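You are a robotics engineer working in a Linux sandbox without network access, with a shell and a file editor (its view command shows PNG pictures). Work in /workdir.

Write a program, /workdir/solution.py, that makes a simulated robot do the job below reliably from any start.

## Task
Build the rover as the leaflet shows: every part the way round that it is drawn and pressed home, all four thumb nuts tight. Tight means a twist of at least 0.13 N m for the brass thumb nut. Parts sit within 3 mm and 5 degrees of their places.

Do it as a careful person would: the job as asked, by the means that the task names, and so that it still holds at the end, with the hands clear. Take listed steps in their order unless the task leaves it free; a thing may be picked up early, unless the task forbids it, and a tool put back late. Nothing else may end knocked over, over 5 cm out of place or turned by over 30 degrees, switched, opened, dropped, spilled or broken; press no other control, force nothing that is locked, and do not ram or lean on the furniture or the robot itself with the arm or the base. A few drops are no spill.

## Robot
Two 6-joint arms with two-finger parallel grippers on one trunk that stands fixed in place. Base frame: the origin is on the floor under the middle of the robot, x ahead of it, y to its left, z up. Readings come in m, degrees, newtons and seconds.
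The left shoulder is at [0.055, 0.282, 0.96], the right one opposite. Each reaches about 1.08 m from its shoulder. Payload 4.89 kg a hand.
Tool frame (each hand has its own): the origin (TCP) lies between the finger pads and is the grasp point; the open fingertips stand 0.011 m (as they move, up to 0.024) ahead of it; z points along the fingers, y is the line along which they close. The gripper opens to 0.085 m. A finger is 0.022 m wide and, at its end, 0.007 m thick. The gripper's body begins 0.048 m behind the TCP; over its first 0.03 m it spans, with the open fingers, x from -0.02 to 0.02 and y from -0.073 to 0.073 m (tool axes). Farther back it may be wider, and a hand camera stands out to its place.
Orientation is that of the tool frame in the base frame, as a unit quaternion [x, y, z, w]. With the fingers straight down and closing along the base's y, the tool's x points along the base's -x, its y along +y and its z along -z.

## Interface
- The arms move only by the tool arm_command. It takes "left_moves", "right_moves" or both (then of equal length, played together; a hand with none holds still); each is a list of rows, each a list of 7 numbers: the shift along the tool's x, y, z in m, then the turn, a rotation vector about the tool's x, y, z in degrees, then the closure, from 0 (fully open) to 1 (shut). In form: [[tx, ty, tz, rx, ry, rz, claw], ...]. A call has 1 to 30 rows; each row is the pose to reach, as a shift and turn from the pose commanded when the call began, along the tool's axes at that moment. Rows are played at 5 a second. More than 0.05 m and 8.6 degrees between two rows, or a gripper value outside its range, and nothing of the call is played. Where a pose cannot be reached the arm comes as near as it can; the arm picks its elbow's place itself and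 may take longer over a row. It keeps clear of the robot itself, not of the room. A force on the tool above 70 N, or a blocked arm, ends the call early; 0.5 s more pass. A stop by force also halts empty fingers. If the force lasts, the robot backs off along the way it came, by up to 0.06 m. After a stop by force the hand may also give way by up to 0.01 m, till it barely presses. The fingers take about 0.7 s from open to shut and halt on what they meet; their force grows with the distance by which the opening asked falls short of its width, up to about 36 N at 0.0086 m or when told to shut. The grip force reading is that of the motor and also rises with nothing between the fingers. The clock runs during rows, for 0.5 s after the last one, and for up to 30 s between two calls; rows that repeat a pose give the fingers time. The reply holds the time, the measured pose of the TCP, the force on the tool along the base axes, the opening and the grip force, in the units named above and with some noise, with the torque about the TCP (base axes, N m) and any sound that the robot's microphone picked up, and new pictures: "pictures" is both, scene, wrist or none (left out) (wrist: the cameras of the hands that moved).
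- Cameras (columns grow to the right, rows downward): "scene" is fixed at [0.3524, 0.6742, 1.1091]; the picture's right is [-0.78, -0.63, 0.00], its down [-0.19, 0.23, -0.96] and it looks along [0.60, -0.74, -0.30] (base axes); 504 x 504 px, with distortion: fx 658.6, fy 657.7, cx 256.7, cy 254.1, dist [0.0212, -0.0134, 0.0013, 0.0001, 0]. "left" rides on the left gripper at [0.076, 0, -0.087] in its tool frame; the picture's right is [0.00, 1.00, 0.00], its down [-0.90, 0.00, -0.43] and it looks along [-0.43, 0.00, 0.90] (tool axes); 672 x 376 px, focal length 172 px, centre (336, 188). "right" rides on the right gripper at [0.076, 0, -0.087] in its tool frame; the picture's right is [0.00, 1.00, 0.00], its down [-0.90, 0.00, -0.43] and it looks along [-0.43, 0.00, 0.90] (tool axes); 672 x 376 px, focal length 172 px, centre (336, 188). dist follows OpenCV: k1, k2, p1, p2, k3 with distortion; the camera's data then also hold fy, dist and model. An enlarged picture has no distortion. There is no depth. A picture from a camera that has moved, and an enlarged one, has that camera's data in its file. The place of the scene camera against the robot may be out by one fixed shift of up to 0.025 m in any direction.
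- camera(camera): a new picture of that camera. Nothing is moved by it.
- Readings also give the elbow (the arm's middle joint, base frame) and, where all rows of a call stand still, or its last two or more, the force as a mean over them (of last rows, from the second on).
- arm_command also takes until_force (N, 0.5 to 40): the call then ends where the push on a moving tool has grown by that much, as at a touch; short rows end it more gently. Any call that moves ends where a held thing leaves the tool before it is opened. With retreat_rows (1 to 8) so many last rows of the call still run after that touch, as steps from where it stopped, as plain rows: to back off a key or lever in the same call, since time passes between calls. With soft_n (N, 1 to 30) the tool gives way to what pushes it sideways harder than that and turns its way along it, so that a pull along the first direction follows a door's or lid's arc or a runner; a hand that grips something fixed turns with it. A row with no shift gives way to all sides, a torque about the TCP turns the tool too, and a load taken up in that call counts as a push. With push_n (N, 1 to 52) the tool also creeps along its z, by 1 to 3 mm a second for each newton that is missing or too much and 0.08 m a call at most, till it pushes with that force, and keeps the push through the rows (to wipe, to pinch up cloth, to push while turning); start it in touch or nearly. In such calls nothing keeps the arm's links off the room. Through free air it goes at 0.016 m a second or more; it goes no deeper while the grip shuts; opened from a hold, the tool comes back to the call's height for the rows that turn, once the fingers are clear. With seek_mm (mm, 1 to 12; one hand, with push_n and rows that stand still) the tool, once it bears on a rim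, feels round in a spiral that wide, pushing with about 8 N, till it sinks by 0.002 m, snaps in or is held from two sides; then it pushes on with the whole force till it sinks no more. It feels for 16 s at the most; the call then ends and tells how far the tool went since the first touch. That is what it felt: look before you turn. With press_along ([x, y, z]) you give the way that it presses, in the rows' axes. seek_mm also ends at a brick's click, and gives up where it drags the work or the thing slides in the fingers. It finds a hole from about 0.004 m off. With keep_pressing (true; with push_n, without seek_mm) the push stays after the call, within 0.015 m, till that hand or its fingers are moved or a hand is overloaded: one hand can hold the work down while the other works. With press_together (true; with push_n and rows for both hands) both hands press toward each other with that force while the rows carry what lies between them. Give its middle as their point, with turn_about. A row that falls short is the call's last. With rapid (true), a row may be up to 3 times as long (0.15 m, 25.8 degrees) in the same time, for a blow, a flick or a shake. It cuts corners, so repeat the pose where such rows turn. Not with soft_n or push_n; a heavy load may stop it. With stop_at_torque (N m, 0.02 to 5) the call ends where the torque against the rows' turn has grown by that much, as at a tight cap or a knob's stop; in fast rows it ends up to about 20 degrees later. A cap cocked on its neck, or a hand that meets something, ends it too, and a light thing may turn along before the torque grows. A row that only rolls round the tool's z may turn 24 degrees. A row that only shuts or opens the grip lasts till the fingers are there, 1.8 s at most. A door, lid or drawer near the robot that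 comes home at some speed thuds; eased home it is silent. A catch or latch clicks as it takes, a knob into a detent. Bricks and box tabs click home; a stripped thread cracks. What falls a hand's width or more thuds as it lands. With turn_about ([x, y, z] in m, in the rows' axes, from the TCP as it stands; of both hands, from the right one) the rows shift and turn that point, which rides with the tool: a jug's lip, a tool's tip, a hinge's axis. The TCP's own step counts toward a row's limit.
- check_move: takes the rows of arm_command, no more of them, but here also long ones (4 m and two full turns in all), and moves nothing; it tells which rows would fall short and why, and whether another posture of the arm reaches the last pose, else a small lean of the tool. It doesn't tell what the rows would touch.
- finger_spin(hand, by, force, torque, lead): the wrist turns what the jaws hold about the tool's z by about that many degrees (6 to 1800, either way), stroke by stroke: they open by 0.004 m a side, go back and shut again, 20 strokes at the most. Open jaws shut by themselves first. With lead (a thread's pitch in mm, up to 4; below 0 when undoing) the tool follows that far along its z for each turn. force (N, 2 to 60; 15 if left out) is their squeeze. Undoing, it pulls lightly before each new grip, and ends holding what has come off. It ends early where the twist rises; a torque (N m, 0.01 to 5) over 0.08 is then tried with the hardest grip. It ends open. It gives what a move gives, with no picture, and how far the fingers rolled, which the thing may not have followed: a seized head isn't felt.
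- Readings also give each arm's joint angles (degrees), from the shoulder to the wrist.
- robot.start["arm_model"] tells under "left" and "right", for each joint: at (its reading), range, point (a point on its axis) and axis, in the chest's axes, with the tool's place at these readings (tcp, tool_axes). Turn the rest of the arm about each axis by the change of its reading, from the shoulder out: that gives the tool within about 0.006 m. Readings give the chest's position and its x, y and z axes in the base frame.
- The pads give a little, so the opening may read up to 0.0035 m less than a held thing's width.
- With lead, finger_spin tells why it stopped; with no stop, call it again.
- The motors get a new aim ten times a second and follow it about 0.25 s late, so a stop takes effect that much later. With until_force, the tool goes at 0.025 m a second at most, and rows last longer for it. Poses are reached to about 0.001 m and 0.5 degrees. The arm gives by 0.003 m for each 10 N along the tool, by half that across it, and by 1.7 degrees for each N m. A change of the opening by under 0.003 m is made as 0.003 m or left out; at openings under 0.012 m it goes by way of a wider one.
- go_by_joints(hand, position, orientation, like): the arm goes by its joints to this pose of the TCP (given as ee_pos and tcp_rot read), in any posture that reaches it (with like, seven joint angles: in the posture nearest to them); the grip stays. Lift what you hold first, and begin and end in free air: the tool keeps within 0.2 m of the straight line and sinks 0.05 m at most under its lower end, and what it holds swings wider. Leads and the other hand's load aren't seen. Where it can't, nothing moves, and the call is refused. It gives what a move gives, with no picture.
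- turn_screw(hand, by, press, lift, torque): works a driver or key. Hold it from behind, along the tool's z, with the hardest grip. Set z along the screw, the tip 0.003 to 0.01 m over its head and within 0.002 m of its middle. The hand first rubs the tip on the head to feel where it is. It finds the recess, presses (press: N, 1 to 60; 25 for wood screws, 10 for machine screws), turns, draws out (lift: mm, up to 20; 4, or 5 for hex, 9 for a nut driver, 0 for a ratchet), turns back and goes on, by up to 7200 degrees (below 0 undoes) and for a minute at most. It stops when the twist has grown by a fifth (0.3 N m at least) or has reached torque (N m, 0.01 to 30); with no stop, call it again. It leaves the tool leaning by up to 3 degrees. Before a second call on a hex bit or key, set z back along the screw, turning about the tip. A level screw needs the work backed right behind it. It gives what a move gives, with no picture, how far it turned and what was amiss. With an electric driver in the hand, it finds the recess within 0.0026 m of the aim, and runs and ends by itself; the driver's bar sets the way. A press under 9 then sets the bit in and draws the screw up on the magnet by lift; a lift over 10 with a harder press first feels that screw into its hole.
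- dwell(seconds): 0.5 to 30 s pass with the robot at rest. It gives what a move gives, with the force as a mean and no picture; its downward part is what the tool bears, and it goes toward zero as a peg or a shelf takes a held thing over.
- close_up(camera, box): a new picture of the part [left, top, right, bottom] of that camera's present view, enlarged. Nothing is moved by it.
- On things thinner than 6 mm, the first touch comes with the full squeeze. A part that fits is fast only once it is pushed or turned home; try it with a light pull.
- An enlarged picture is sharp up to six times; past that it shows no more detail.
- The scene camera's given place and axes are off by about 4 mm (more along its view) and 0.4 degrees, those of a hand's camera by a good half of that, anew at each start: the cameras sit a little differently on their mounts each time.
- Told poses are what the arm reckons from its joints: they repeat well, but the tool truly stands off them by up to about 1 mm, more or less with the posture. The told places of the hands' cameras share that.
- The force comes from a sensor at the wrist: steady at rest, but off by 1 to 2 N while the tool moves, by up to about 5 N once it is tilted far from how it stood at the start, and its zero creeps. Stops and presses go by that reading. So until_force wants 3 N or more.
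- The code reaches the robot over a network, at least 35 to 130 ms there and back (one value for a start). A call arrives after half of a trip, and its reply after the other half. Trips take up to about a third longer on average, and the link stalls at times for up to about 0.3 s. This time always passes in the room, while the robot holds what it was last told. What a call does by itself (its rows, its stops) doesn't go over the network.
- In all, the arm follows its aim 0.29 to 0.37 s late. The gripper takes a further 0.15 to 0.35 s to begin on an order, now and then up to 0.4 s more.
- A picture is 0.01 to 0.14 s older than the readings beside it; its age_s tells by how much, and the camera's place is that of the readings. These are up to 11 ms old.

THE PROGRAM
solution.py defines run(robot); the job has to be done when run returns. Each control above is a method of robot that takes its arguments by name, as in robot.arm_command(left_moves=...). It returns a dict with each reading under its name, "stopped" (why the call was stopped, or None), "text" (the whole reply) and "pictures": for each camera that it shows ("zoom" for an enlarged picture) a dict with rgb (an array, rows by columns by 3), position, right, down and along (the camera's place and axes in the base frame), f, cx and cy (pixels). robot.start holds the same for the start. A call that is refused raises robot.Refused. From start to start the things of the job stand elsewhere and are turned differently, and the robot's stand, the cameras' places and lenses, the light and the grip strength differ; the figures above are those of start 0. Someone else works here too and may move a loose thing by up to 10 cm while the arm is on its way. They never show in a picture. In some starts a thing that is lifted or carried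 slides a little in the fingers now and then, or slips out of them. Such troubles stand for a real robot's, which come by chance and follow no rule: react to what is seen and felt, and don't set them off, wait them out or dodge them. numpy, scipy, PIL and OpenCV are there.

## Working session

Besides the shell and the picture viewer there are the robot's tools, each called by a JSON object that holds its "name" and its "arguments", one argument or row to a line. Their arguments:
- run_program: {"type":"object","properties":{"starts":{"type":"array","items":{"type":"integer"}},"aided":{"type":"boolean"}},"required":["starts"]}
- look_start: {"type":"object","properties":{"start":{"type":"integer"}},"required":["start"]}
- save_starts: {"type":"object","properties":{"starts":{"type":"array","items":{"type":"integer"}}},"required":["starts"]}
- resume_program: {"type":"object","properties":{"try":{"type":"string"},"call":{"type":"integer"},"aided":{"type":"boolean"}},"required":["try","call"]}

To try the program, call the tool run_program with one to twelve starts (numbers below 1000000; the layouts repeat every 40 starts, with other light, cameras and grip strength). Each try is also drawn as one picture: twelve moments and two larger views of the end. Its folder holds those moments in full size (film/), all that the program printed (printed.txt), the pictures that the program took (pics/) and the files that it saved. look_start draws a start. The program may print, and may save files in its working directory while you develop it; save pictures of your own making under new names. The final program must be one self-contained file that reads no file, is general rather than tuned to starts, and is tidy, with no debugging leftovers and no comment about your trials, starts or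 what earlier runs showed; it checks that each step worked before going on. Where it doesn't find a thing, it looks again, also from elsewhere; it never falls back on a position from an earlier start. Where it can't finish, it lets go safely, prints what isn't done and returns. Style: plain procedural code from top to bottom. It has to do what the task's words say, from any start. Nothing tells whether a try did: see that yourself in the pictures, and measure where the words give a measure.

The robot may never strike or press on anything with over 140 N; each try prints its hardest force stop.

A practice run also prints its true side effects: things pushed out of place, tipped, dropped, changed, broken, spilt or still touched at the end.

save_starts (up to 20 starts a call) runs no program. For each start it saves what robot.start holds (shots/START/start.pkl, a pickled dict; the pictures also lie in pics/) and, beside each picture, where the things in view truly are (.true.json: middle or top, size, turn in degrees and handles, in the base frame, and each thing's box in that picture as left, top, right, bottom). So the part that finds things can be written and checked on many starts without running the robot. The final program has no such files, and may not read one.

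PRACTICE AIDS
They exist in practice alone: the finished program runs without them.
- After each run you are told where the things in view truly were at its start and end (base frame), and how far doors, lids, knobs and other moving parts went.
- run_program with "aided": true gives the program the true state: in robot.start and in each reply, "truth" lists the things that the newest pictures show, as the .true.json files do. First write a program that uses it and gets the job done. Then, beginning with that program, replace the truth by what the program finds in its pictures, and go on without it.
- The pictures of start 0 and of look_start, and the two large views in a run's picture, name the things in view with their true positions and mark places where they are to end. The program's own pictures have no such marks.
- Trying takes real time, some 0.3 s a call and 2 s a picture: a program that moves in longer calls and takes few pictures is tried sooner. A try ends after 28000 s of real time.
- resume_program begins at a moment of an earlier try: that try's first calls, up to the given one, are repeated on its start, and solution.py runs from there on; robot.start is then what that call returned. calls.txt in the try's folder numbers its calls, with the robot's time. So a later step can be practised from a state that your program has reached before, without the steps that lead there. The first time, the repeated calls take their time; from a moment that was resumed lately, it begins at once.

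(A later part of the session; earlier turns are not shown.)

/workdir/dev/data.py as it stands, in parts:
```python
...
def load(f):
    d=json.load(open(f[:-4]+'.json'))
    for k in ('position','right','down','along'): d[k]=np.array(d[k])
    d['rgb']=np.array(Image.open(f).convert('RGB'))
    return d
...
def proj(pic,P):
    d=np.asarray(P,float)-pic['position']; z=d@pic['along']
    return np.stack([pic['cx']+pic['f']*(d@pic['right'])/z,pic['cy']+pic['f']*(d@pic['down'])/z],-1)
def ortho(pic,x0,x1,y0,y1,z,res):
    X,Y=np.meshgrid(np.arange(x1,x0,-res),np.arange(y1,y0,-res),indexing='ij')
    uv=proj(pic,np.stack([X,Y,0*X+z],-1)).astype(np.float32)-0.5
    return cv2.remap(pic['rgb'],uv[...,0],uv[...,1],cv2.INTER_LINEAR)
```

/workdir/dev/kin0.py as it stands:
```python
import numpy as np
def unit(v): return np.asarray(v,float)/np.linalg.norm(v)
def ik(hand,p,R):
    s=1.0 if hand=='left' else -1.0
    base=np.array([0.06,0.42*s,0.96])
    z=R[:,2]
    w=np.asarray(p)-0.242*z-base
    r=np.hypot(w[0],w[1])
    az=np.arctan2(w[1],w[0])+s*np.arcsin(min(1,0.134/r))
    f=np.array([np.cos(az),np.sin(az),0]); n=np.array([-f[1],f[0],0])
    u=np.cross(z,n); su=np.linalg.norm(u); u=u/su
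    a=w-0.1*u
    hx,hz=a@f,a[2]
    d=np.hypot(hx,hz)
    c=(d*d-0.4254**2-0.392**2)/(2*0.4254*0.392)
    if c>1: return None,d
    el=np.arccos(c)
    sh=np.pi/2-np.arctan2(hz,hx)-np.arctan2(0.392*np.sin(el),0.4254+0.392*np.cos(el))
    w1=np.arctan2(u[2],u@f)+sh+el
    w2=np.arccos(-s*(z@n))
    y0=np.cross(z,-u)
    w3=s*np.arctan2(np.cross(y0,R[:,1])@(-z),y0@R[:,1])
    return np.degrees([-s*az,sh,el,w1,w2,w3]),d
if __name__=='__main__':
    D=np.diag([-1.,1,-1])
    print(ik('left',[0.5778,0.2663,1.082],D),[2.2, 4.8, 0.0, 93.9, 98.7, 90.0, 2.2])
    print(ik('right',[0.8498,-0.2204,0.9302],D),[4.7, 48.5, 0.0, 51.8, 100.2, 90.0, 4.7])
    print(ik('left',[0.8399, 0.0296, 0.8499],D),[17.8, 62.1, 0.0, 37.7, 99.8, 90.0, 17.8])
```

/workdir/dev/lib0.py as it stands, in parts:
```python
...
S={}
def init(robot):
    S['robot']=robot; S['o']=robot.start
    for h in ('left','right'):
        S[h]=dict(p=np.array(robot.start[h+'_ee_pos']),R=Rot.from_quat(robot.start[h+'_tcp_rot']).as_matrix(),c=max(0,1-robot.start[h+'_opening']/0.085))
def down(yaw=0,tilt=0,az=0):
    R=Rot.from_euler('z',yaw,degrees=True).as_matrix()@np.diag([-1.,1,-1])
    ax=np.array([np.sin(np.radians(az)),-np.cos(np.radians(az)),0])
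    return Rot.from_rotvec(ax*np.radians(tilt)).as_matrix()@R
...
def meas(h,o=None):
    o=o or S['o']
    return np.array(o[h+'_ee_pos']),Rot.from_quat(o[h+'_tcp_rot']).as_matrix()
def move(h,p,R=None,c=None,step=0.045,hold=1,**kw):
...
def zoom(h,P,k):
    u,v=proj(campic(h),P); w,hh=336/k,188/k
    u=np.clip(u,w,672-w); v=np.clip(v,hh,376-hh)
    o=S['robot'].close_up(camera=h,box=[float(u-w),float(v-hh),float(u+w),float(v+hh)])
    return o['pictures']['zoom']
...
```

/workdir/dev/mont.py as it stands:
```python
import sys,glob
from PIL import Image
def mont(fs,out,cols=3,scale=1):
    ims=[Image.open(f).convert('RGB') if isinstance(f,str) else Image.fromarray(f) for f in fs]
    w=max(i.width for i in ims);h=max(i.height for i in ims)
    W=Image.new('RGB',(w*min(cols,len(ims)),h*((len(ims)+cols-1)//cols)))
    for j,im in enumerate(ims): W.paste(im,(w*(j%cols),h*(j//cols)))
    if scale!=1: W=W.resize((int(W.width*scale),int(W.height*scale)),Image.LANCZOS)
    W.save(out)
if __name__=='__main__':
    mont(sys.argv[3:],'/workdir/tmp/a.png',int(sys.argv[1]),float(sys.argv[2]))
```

View /workdir/tmp/a.png

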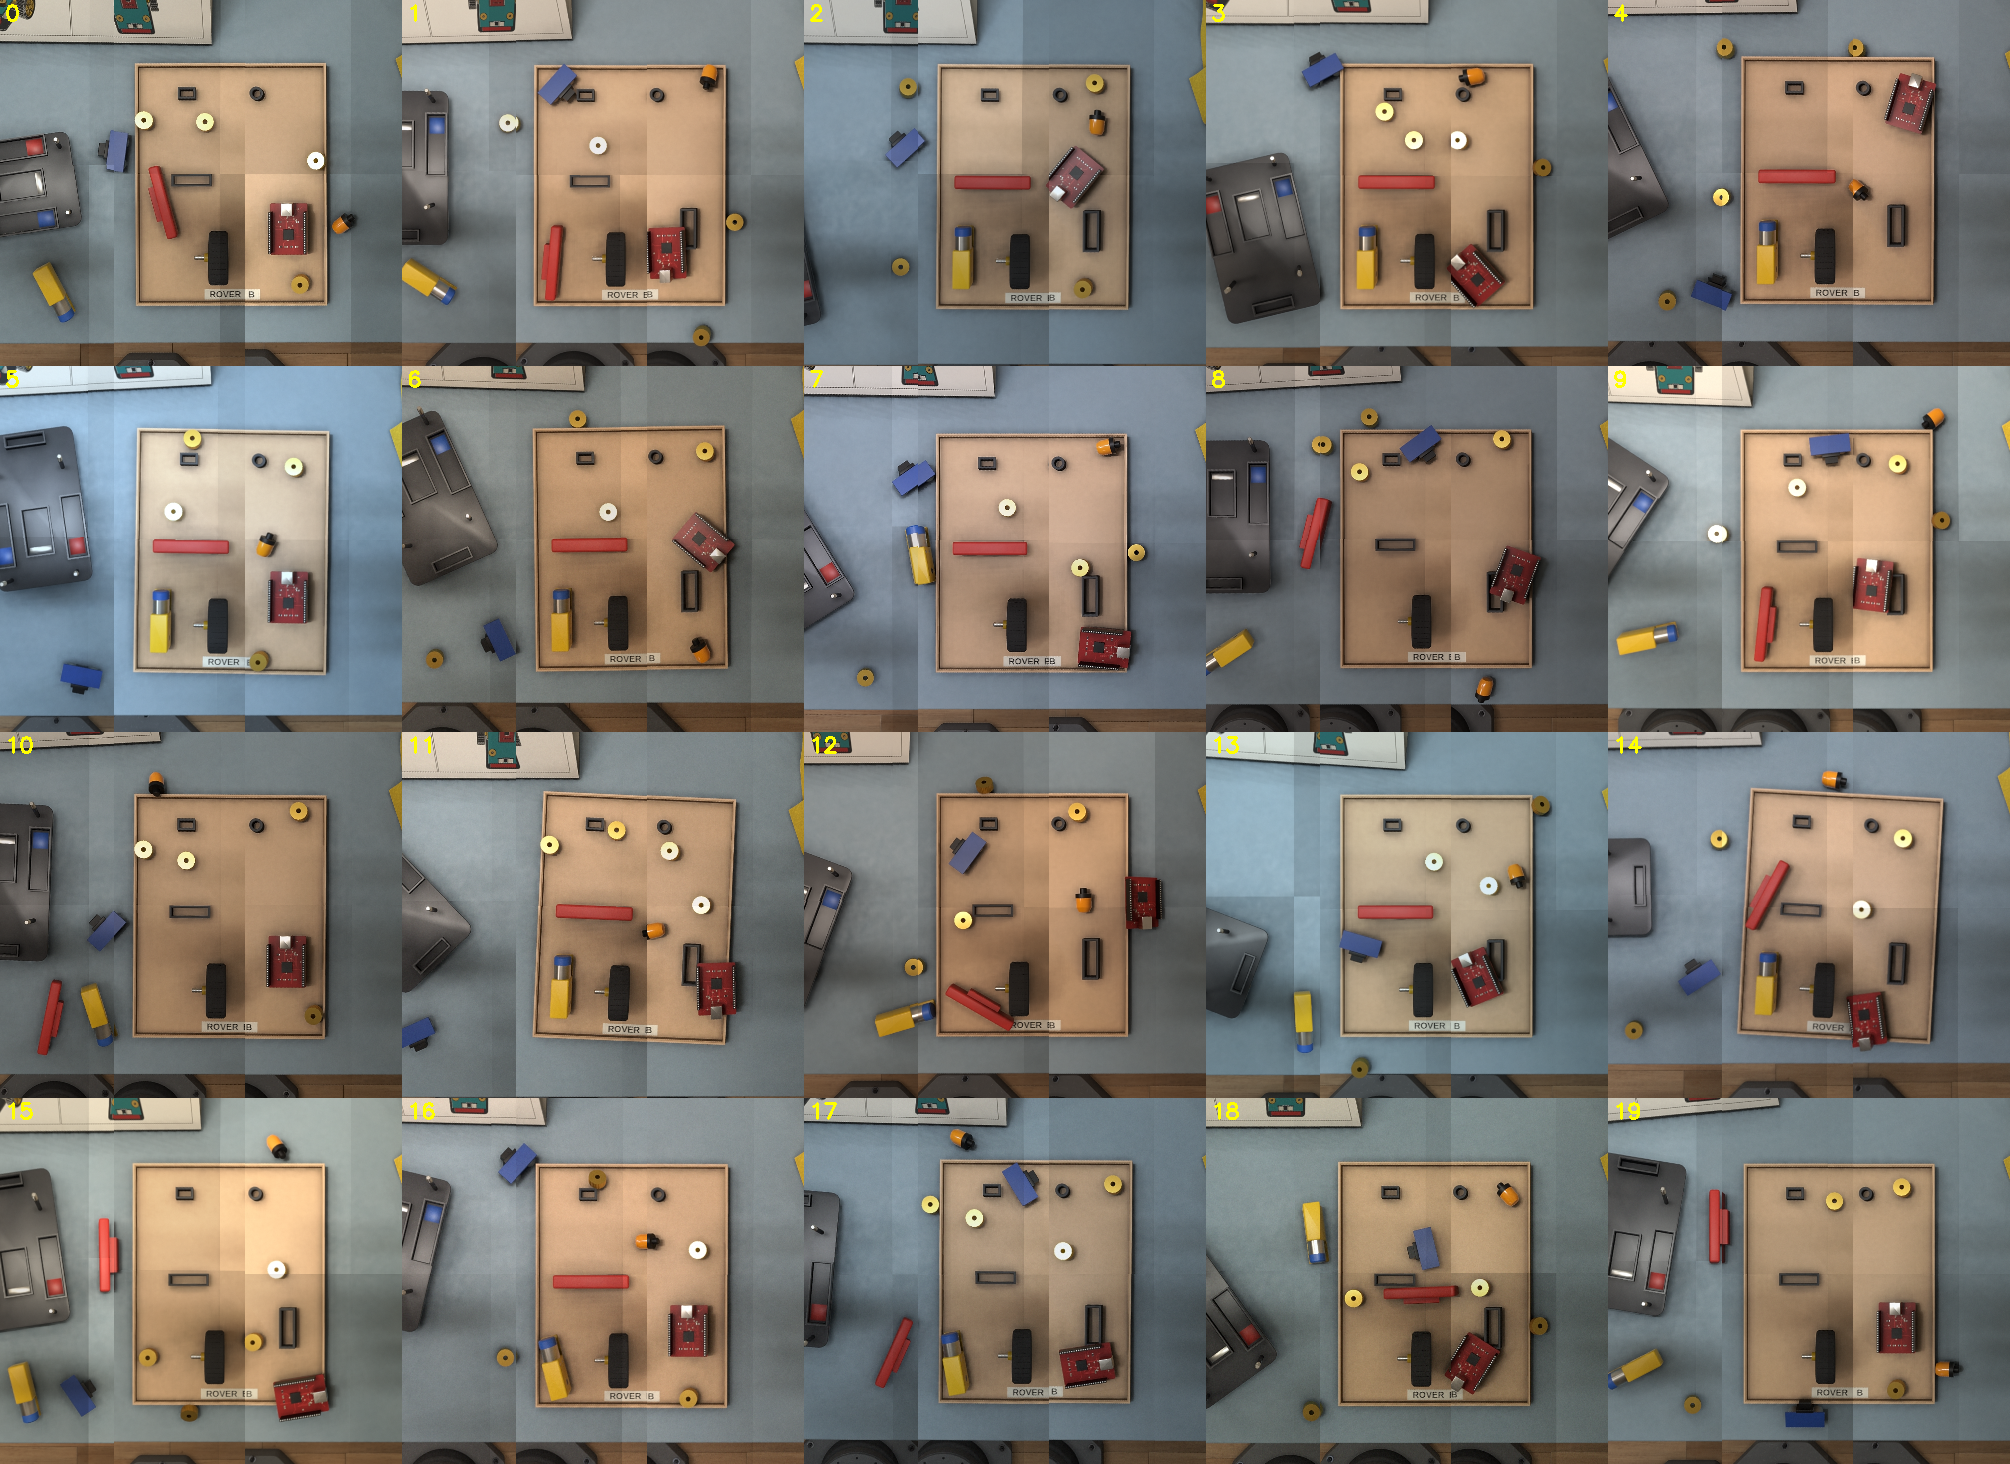

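View /workdir/tmp/b.png

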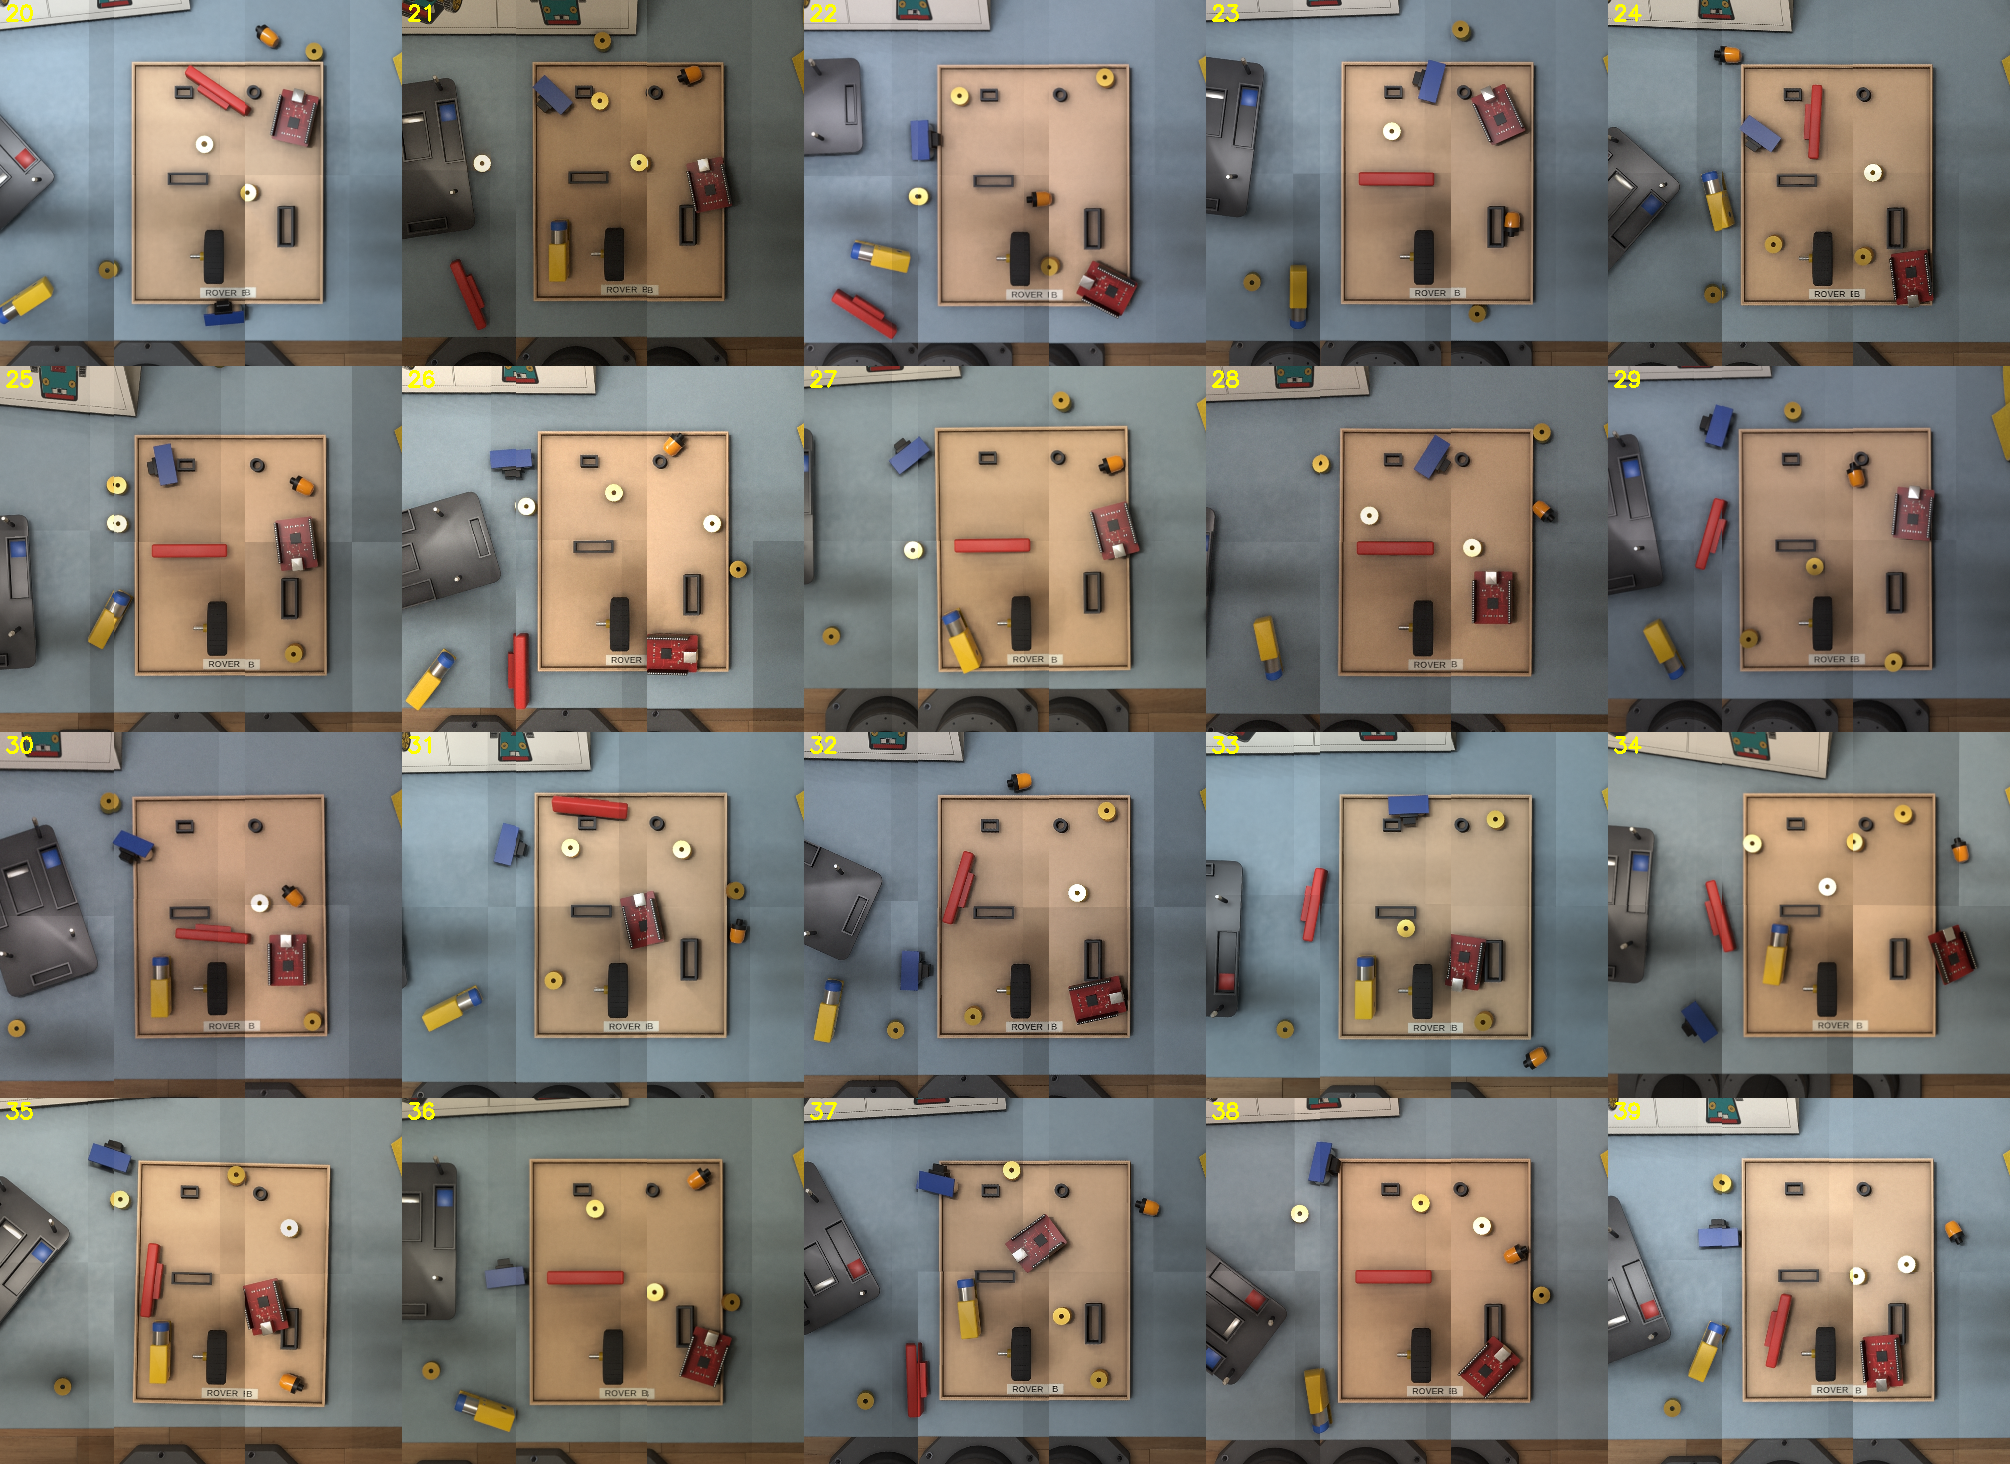

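```bash
cd /workdir
cat dev/lib0.py > solution.py; sed '/__main__/,$d' dev/kin0.py >> solution.py; cat >> solution.py <<'E'
LOG=[]
def view(h,name,P,az,ang,dist,k):
    tilt=ang-20 if ang else 0
    R=down(az,tilt,az)
    a=np.radians(ang);d=np.array([np.sin(a)*np.cos(np.radians(az)),np.sin(a)*np.sin(np.radians(az)),-np.cos(a)])
    p=np.array(P)-dist*d-R@[0.076,0,-0.087]
    q,dd=ik(h,p,R)
    if dd>0.81 or abs(q[5])>170: print('skip',name,az); return
    s=S[h]; z=max(0.93,p[2])
    rows=[]
    move(h,[s['p'][0],s['p'][1],max(z,s['p'][2])],hold=0); move(h,[p[0],p[1],z],R,hold=0); o=move(h,p,R)
    pic=zoom(h,P,k); pic.update(name=name,hand=h,tcp=meas(h)); LOG.append(pic)
def run(robot):
    init(robot)
    global print
    pr=print; print=lambda *a: pr(*a) if a[0]=='skip' else None
    move('left',[0.5,0.45,1.0],down(0))
    for name,P,k,dist in [('chassis',(0.649,0.04,0.755),2,0.22),('bumper',(0.633,-0.09,0.747),5,0.19),('sensor',(0.522,-0.063,0.748),6,0.18),('lamp',(0.718,-0.362,0.748),6,0.18),('board',(0.598,-0.352,0.755),5,0.19),('motorB',(0.592,-0.159,0.756),5,0.2),('wheel',(0.557,-0.208,0.773),5,0.2),('nut',(0.667,-0.216,0.75),6,0.2),('trayB',(0.65,-0.23,0.745),1.5,0.3)]:
        view('right',name,P,90 if name in('chassis','trayB') else 0,0,dist,k)
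        for az in (-100,-35,35,100): view('right',name,P,az,50,dist,k)
    move('right',[0.5,-0.45,1.0],down(0))
    for name,P,k,dist in [('deck',(0.712,0.314,0.764),2.2,0.22),('battery',(0.543,0.36,0.753),6,0.2),('spacer',(0.604,0.367,0.759),6,0.18),('motorR',(0.529,0.242,0.756),5,0.2),('wheel2',(0.543,0.283,0.773),5,0.2),('trayA',(0.63,0.31,0.745),1.5,0.3)]:
        view('left',name,P,0 if name!='trayA' else -90,0,dist,k)
        for az in (-100,-35,35,100): view('left',name,P,az,50,dist,k)
    move('left',[0.5,0.45,1.0],down(0))
    # gripper seen by the other hand
    move('left',[0.6,0.3,1.05],down(-90,45,-90))
    for yaw in (0,90):
        for c in (0,0.7):
            move('right',[0.6,0.0,0.95],down(yaw),c=c,hold=6)
            pic=zoom('left',(0.6,0,1.03),1.3); pic.update(name='gripper',hand='left',tcp=meas('left'),other=meas('right'),opening=S['o']['right_opening']); LOG.append(pic)
    for c in (0,0.3,0.5,0.7,0.85,1):
        move('right',[0.6,0.0,0.95],down(0),c=c,hold=6)
        pr(c,S['o']['right_opening'],S['o']['right_gripper_force'])
        pic=robot.close_up(camera='right',box=[224,190,448,315])['pictures']['zoom']; pic.update(name='fingers',hand='right',tcp=meas('right'),opening=S['o']['right_opening']); LOG.append(pic)
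    pickle.dump(LOG,open('log.pkl','wb'))
E
```

```text
(no output)
```

{"name": "run_program", "arguments": {
  "starts": [34]
}}

```text
start 34: the program ran to its end; ended at 431 s after 324 calls; force stops 0; side effects: none; picture: runs/010_start34/film.png
truly, at the start (base frame, m): rover chassis middle [0.649, 0.04, 0.767], turned -95.0 degrees; orange nine volt battery middle [0.543, 0.36, 0.753], turned -89.0 degrees; white spacer middle [0.758, 0.173, 0.754], turned -2.0 degrees; white spacer middle [0.541, 0.401, 0.759], turned 148.0 degrees; white spacer middle [0.604, 0.367, 0.759], turned -52.0 degrees; white spacer middle [0.49, 0.372, 0.759], turned 84.0 degrees; teal deck middle [0.712, 0.314, 0.764], turned 12.0 degrees; red-ended gear motor middle [0.529, 0.242, 0.756], turned -89.0 degrees; rover wheel middle [0.543, 0.283, 0.773], turned -91.0 degrees; blue-ended gear motor middle [0.592, -0.159, 0.756], turned -98.0 degrees; rover wheel middle [0.557, -0.208, 0.773], turned -92.0 degrees; red bumper middle [0.633, -0.09, 0.747], turned 15.0 degrees; brass thumb nut middle [0.716, -0.131, 0.751], turned -70.0 degrees; brass thumb nut middle [0.667, -0.216, 0.75], turned -62.0 degrees; brass thumb nut middle [0.718, -0.248, 0.75], turned 65.0 degrees; brass thumb nut middle [0.75, -0.304, 0.75], turned 171.0 degrees
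truly, at the end (base frame, m): rover chassis middle [0.649, 0.04, 0.767], turned -95.0 degrees; orange nine volt battery middle [0.543, 0.36, 0.753], turned -89.0 degrees; white spacer middle [0.758, 0.173, 0.754], turned -2.0 degrees; white spacer middle [0.541, 0.401, 0.759], turned 148.0 degrees; white spacer middle [0.604, 0.367, 0.759], turned -52.0 degrees; white spacer middle [0.49, 0.372, 0.759], turned 84.0 degrees; teal deck middle [0.712, 0.314, 0.764], turned 12.0 degrees; red-ended gear motor middle [0.529, 0.242, 0.756], turned -89.0 degrees; rover wheel middle [0.543, 0.283, 0.773], turned -91.0 degrees; blue-ended gear motor middle [0.592, -0.159, 0.756], turned -98.0 degrees; rover wheel middle [0.557, -0.208, 0.773], turned -92.0 degrees; red bumper middle [0.633, -0.09, 0.747], turned 15.0 degrees; brass thumb nut middle [0.716, -0.131, 0.751], turned -70.0 degrees; brass thumb nut middle [0.667, -0.216, 0.75], turned -62.0 degrees; brass thumb nut middle [0.718, -0.248, 0.75], turned 65.0 degrees; brass thumb nut middle [0.75, -0.304, 0.75], turned 171.0 degrees
0 0.0852 0.1
0.3 0.06 0.0
0.5 0.0432 0.0
0.7 0.0252 0.1
0.85 0.0132 0.0
1 0.0 26.4
```

```bash
cd /workdir; ls runs | tail -1; python3 -c "
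import sys,pickle,glob; sys.path.insert(0,'dev')
from mont import mont
L=pickle.load(open(glob.glob('runs/010*/log.pkl')[0],'rb'))
print([(i,p['name']) for i,p in enumerate(L) if i==0 or L[i-1]['name']!=p['name']])
mont([p['rgb'] for p in L if p['name'] in ('chassis','sensor','lamp')],'tmp/a.png',3)"
```

```text
010_start34
[(0, 'chassis'), (5, 'bumper'), (10, 'sensor'), (15, 'lamp'), (20, 'board'), (25, 'motorB'), (30, 'wheel'), (35, 'nut'), (40, 'trayB'), (45, 'deck'), (50, 'battery'), (55, 'spacer'), (60, 'motorR'), (65, 'wheel2'), (70, 'trayA'), (75, 'gripper'), (79, 'fingers')]
```

View /workdir/tmp/a.png

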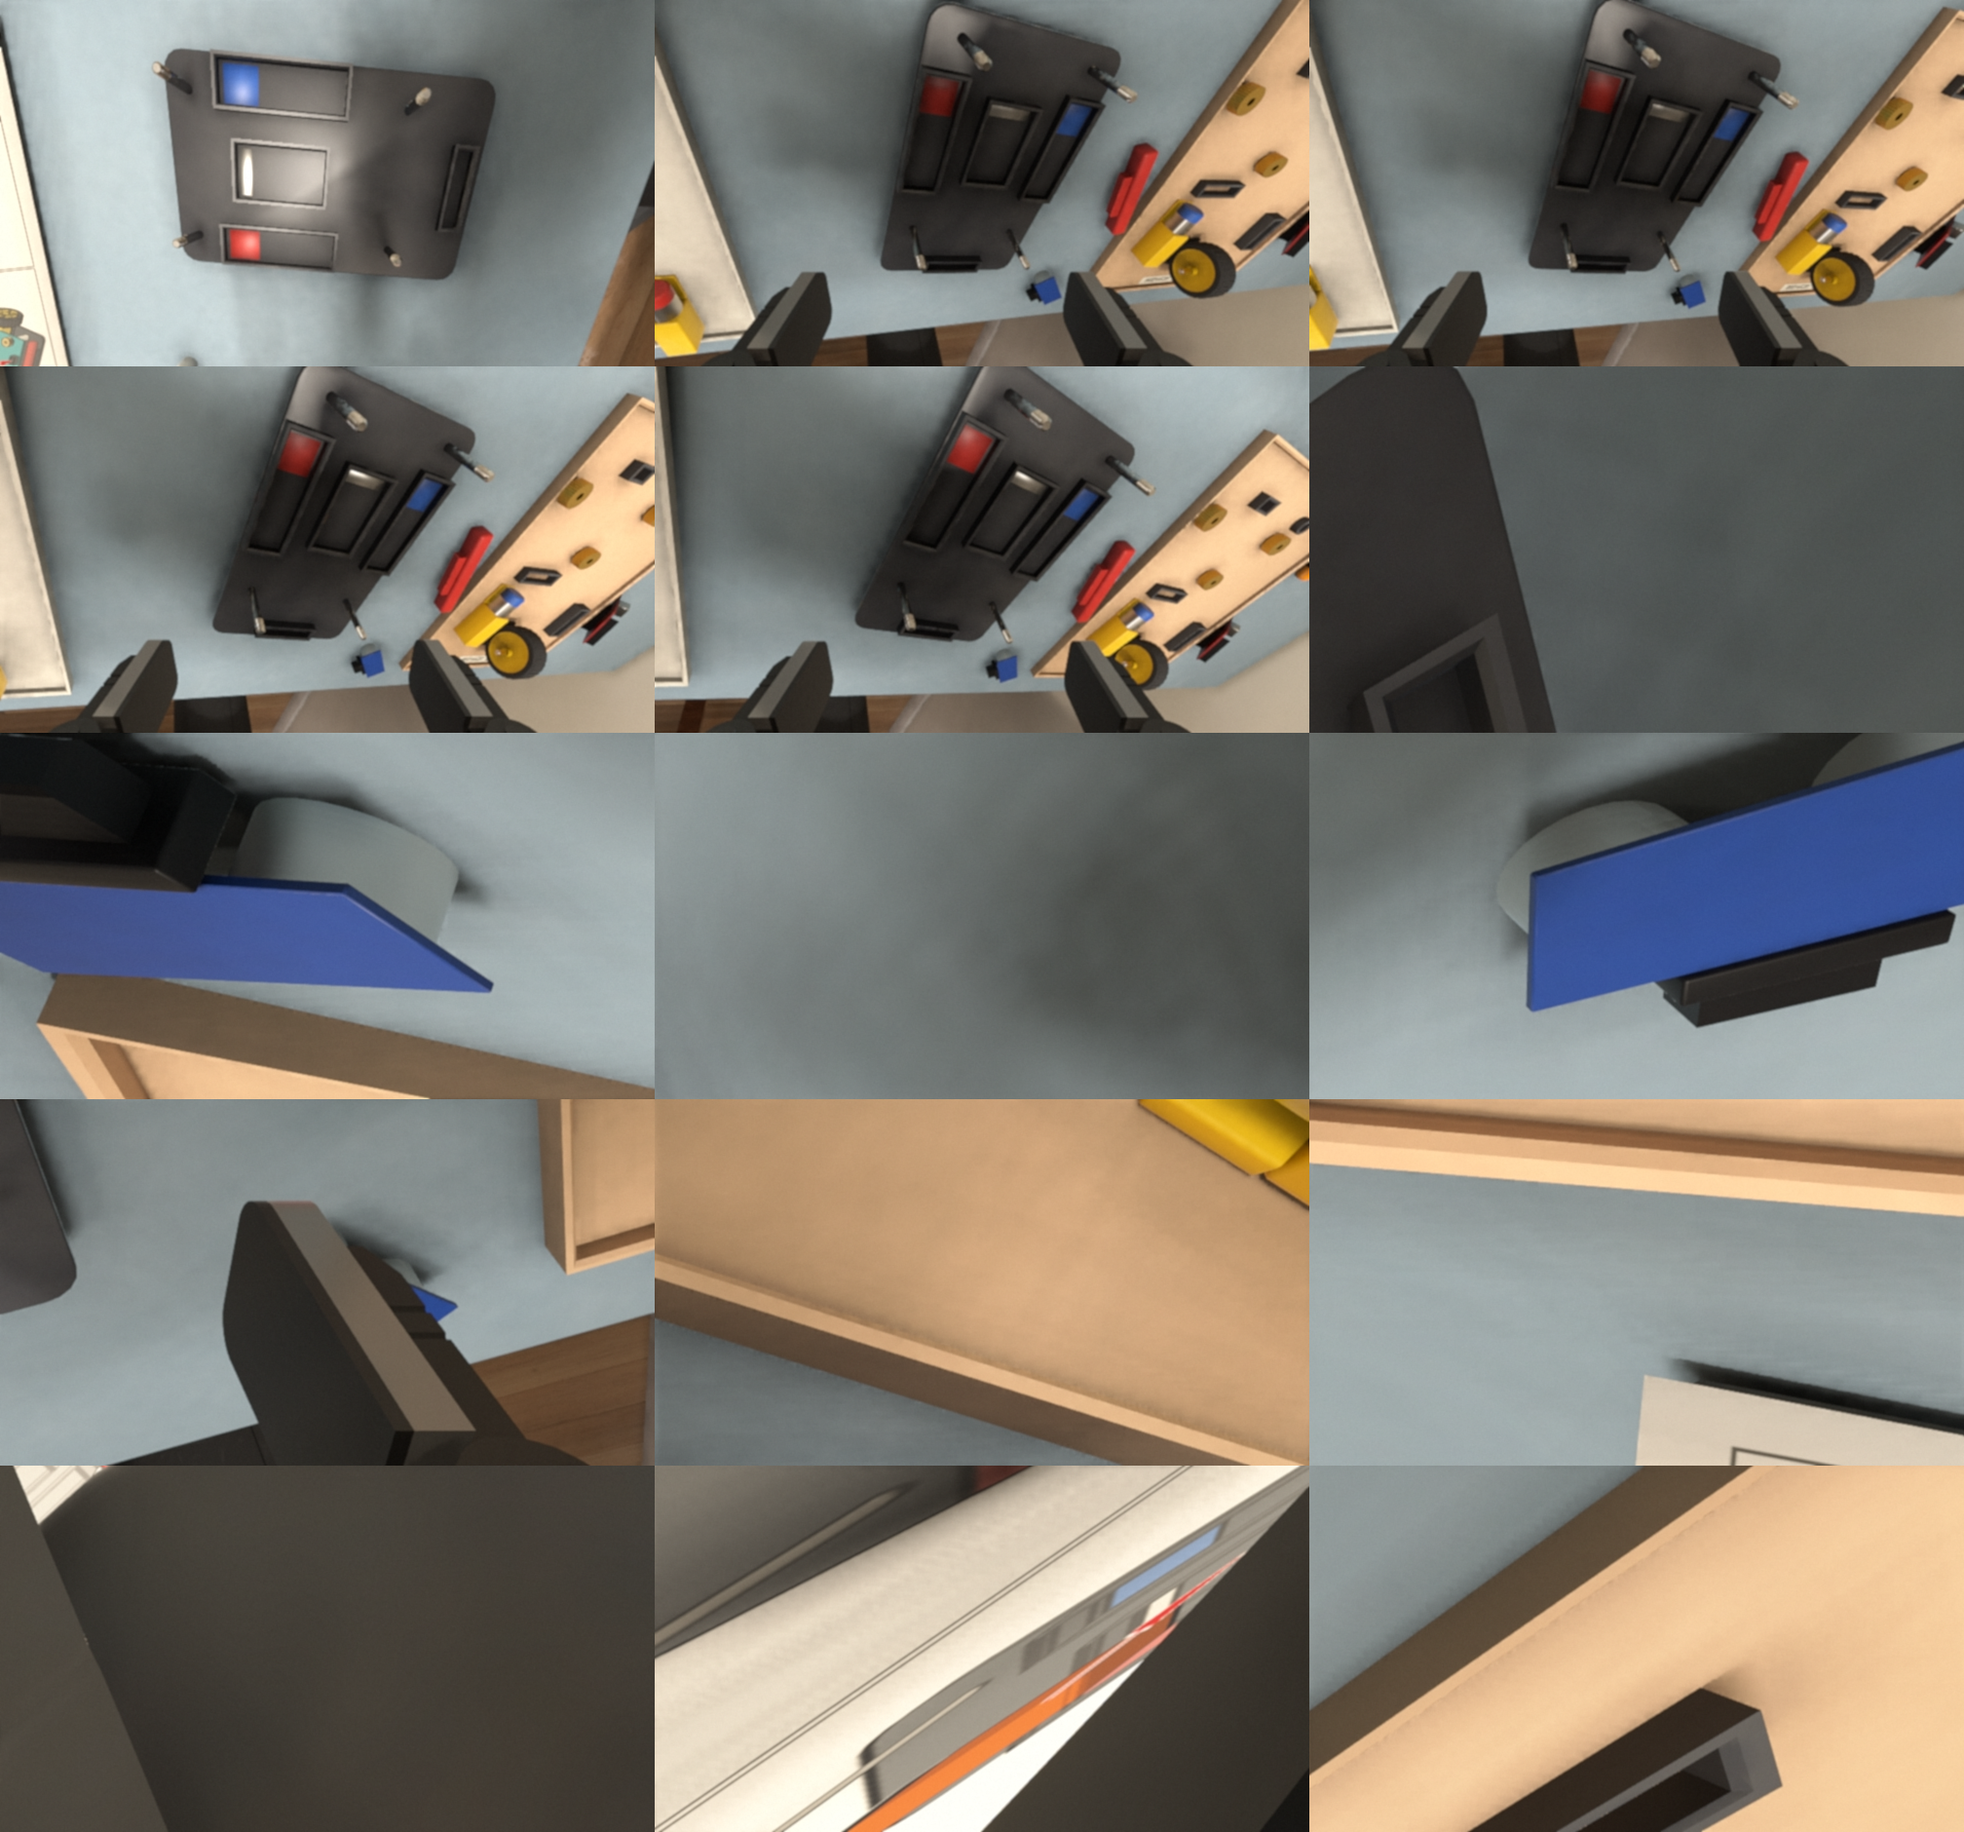

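```bash
cd /workdir; python3 -c "
import sys,pickle,glob; sys.path.insert(0,'dev')
from kin0 import *
L=pickle.load(open(glob.glob('runs/010*/log.pkl')[0],'rb'))
for i in list(range(0,8))+[45,46,47,48,49,50,51]:
    p=L[i]; print(i,p['name'],p['tcp'][0],np.round(ik(p['hand'],*p['tcp'])[0]))
"; head -12 runs/010_start34/calls.txt; python3 -c "
import sys,pickle,glob; sys.path.insert(0,'dev')
from mont import mont
L=pickle.load(open(glob.glob('runs/010*/log.pkl')[0],'rb'))
mont([L[i]['rgb'] for i in (45,46,47,50,51,52)],'tmp/a.png',3,0.6)"
```

```text
0 chassis [0.649  0.1161 0.8874] [ 33.  47.  61. 108.  90. -58.]
1 chassis [0.6704 0.092  0.8617] [  32.   69.   20.   66.   95. -156.]
2 chassis [0.667  0.0925 0.8594] [  32.   68.   21.   67.   96. -159.]
3 chassis [0.6633 0.0946 0.8585] [  33.   69.   20.   66.   98. -161.]
4 chassis [0.6566 0.0972 0.8562] [  34.   69.   20.   65.  101. -166.]
5 bumper [0.7122 0.1637 0.8481] [ 38.  61.  44. 110. 106. -70.]
6 bumper [0.7021 0.0851 0.8409] [ 37.  51.  83. 169. 119.  18.]
7 bumper [0.7254 0.0556 0.852 ] [ 24.  44.  86. 158.  81. -50.]
45 deck [0.7875 0.314  0.8964] [ -2.  38.  75. 113.  90.  -2.]
46 deck [0.7223 0.3726 0.8681] [ -17.   35.   87.  107.   64. -121.]
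47 deck [0.6636 0.3477 0.868 ] [-15.  22. 121. 163.  67. -46.]
48 deck [0.6629 0.2804 0.8676] [  8.  26. 114. 164. 110.  39.]
49 deck [0.7227 0.2556 0.8677] [ 12.  41.  76. 105. 118. 115.]
50 battery [0.6191 0.3602 0.866 ] [ -8.  20. 110. 130.  90.  -8.]
51 battery [0.5502 0.4028 0.8441] [ -26.   18.  117.  116.   66. -130.]
1 2.0 s arm_command
2 2.9 s arm_command
3 6.1 s arm_command
4 7.2 s arm_command
5 7.3 s close_up
6 8.3 s arm_command
7 11.9 s arm_command
8 13.2 s arm_command
9 13.3 s close_up
10 14.5 s arm_command
11 15.4 s arm_command
12 16.8 s arm_command
```

```bash
cd /workdir; mkdir -p src
cat > src/a_geometry.py <<'E'
import cv2
import numpy as np
from scipy import ndimage
from scipy.spatial.transform import Rotation

# ---------------------------------------------------------------- frames

MM = 0.001
X, Y, Z = np.eye(3)
inv = np.linalg.inv


def norm(v):
    return np.sqrt((np.asarray(v, float) ** 2).sum(-1))


def unit(v):
    return np.asarray(v, float) / np.maximum(norm(v), 1e-12)[..., None]


def shift(x=0.0, y=0.0, z=0.0):
    pose = np.eye(4)
    pose[:3, 3] = x, y, z
    return pose


def turn(axis, degrees):
    pose = np.eye(4)
    pose[:3, :3] = cv2.Rodrigues(np.radians(degrees) * np.asarray(axis, float))[0]
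    return pose


def placed(pose, point):
    """The same orientation, at another point."""
    pose = pose.copy()
    pose[:3, 3] = point
    return pose


def apply(pose, points):
    return np.asarray(points, float) @ pose[:3, :3].T + pose[:3, 3]


def rotvec(pose):
    return np.degrees(Rotation.from_matrix(pose[:3, :3]).as_rotvec())


def swing(a, b):
    """The smallest turn that takes direction a to direction b."""
    axis = np.cross(a, b)
    return turn(unit(axis), np.degrees(np.arctan2(norm(axis), np.dot(a, b))))


def heading(v):
    return np.degrees(np.arctan2(v[1], v[0]))


def angle(a, b):
    return np.degrees(np.arccos(np.clip(np.dot(unit(a), unit(b)), -1, 1)))


def wrap(degrees):
    return (degrees + 180.0) % 360.0 - 180.0


DOWN = turn(Y, 180)


def tool_down(yaw, lean=0.0, toward=0.0):
    """Fingers down, rolled by yaw, then leant so that they point a little toward a heading."""
    axis = np.array([np.sin(np.radians(toward)), -np.cos(np.radians(toward)), 0.0])
    return turn(axis, lean) @ turn(Z, yaw) @ DOWN


# ---------------------------------------------------------------- arm kinematics

HANDS = ("left", "right")
SIDE = {"left": 1.0, "right": -1.0}
OTHER = {"left": "right", "right": "left"}
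UPPER_ARM, FOREARM = 0.4254, 0.392


def posture(hand, pose):
    """Elbow-up arm for a tool pose: stretch (m), wrist angles (degrees) and points along the links."""
    side = SIDE[hand]
    base = np.array([0.06, 0.42 * side, 0.96])
    y, z = pose[:3, 1], pose[:3, 2]
    wrist = pose[:3, 3] - 0.242 * z
    to_wrist = wrist - base
    swivel = np.arctan2(to_wrist[1], to_wrist[0]) + side * np.arcsin(min(1.0, 0.134 / norm(to_wrist[:2])))
    ahead = np.array([np.cos(swivel), np.sin(swivel), 0.0])
    across = np.array([-ahead[1], ahead[0], 0.0])
    link = unit(np.cross(z, across))
    knuckle = wrist - 0.1 * link
    out, up = (knuckle - base) @ ahead, knuckle[2] - base[2]
    stretch = np.hypot(out, up)
    bend = np.arccos(np.clip((stretch**2 - UPPER_ARM**2 - FOREARM**2) / (2 * UPPER_ARM * FOREARM), -1, 1))
    raised = np.arctan2(up, out) + np.arctan2(FOREARM * np.sin(bend), UPPER_ARM + FOREARM * np.cos(bend))
    zero = np.cross(link, z)
    return {
        "stretch": stretch,
        "pitch": np.degrees(np.arctan2(link[2], link @ ahead) + np.pi / 2 - raised + bend),
        "yaw": np.degrees(np.arccos(np.clip(-side * (z @ across), -1, 1))),
        "roll": np.degrees(np.arctan2(np.cross(zero, y) @ z, zero @ y)),
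        "wrist": wrist,
        "knuckle": knuckle,
        "forearm": base + out * ahead + up * Z,
        "elbow": base + UPPER_ARM * (np.cos(raised) * ahead + np.sin(raised) * Z),
    }
E
cat > dev/mot1.py <<'E'
import time,pickle
S={}
ARM={h:{} for h in HANDS}
def measured(hand,o=None):
    o=o or S['o']; T=np.eye(4); T[:3,:3]=Rotation.from_quat(o[hand+'_tcp_rot']).as_matrix(); T[:3,3]=o[hand+'_ee_pos']; return T
def init(robot):
    S['robot']=robot;S['o']=robot.start
    for h in HANDS:
        ARM[h].update(pose=measured(h),claw=float(np.clip(1-robot.start[h+'_opening']/0.0853,0,1)))
def between(hand,a,b,step,degrees):
    rel=inv(a)@b
    tip=swing(Z,rel[:3,2]); tv=rotvec(tip)
    twist=heading((inv(tip)@rel)[:3,0])
    want=posture(hand,b)['roll']-posture(hand,a)['roll']
    twist+=360*round((want-twist)/360)
    n=int(max(1,np.ceil(norm(rel[:3,3])/step),np.ceil(np.hypot(norm(tv),twist)*1.03/degrees)))
    return [placed(a@turn(unit(tv),norm(tv)*s)@turn(Z,twist*s),a[:3,3]+s*(b[:3,3]-a[:3,3])) for s in np.arange(1,n+1)/n]
def go(hand,targets,claw=None,step=0.048,rapid=False,hold=0,say=False,**kw):
    arm=ARM[hand]
    if isinstance(targets,np.ndarray): targets=[targets]
    claw=arm['claw'] if claw is None else claw
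    k=2.9 if rapid else 1
    poses=[];a=arm['pose']
    for b in targets:
        poses+=between(hand,a,b,step*k,8.4*k); a=b
    poses+=[a]*hold
    if rapid: kw['rapid']=True
    while poses:
        part,poses=poses[:30],poses[30:]
        rows=[]
        for p in part:
            rel=inv(arm['pose'])@p; rows.append([float(v) for v in (*rel[:3,3],*rotvec(rel),claw)])
        t0=S['o']['t']
        o=S['o']=S['robot'].arm_command(**{hand+'_moves':rows},pictures='none',**kw)
        arm['pose']=part[-1]; arm['claw']=claw
        e=inv(arm['pose'])@measured(hand)
        if say: print(hand,len(rows),'rows dt %.1f'%(o['t']-t0),'err',np.round((measured(hand)-arm['pose'])[:3,3]*1e3,1),np.round(rotvec(e),1),'F',o[hand+'_wrist_force'],'T',o[hand+'_torque'],'open',o[hand+'_opening'],o[hand+'_gripper_force'],o['stopped'] or '',{k:v for k,v in o.items() if 'sound' in k or 'hear' in k} or '')
        if o['stopped']:
            arm['pose']=measured(hand); break
    return o
MOUNT=np.array([[0,-0.9024,-0.4308,0.076],[1,0,0,0],[0,-0.4308,0.9024,-0.087],[0,0,0,1.]])
def zoom(h,P,k):
    c=apply(inv(measured(h)@MOUNT),P); u,v=336+171.6*c[0]/c[2],188+171.6*c[1]/c[2]; w,hh=336/k,188/k
    u=np.clip(u,w,672-w); v=np.clip(v,hh,376-hh)
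    o=S['robot'].close_up(camera=h,box=[float(u-w),float(v-hh),float(u+w),float(v+hh)])
    pic=o['pictures']['zoom']; pic.update(hand=h,tcp=measured(h,o),opening=o[h+'_opening'])
    return pic
E
cat src/a_geometry.py dev/mot1.py > solution.py; cat >> solution.py <<'E'
LOG=[]
def view(h,name,P,az,ang,dist,k):
    R=tool_down(az,ang-20 if ang else 0,az)
    a=np.radians(ang);d=np.array([np.sin(a)*np.cos(np.radians(az)),np.sin(a)*np.sin(np.radians(az)),-np.cos(a)])
    T=placed(R,np.array(P)-dist*d-R[:3,:3]@[0.076,0,-0.087])
    q=posture(h,T)
    if q['stretch']>0.81 or abs(q['roll'])>170: print('skip',name,az); return
    go(h,T,rapid=True,hold=1,say=len(LOG)<6)
    if len(LOG)<3:
        for i in range(2):
            S['o']=S['robot'].dwell(seconds=0.5); print(np.round((measured(h)-T)[:3,3]*1e3,1))
    pic=zoom(h,P,k); pic.update(name=name); LOG.append(pic)
def run(robot):
    init(robot)
    go('left',placed(DOWN,[0.5,0.45,1.0]),rapid=True)
    go('right',placed(tool_down(-90),[0.6,0.0,0.93]),rapid=True)
    items=[('chassis',(0.649,0.04,0.755),2,0.22),('sensor',(0.522,-0.063,0.748),6,0.19),('bumper',(0.633,-0.09,0.747),5,0.19),('motorB',(0.592,-0.159,0.756),5,0.2),('wheel',(0.557,-0.208,0.773),5,0.2),('nut',(0.667,-0.216,0.75),6,0.2),('board',(0.598,-0.352,0.755),5,0.2),('lamp',(0.718,-0.362,0.748),6,0.19),('trayB',(0.65,-0.23,0.745),1.5,0.3)]
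    for az,ang in ((-100,50),(-35,50),(35,50),(100,50),(90,0)):
        for name,P,k,dist in items: view('right',name,P,az,ang,dist,k)
        items=items[::-1]
    pickle.dump(sorted(LOG,key=lambda p:p['name']),open('log.pkl','wb'))
E
python3 -c "
import sys,pickle,glob; sys.path.insert(0,'dev')
from mont import mont
L=pickle.load(open(glob.glob('runs/010*/log.pkl')[0],'rb'))
mont([L[i]['rgb'] for i in (45,46,50,51,52,56,61,63,64,66,68,69,75,76,77,78,79,82)],'tmp/a.png',3,0.85)"
```

```text
(no output)
```

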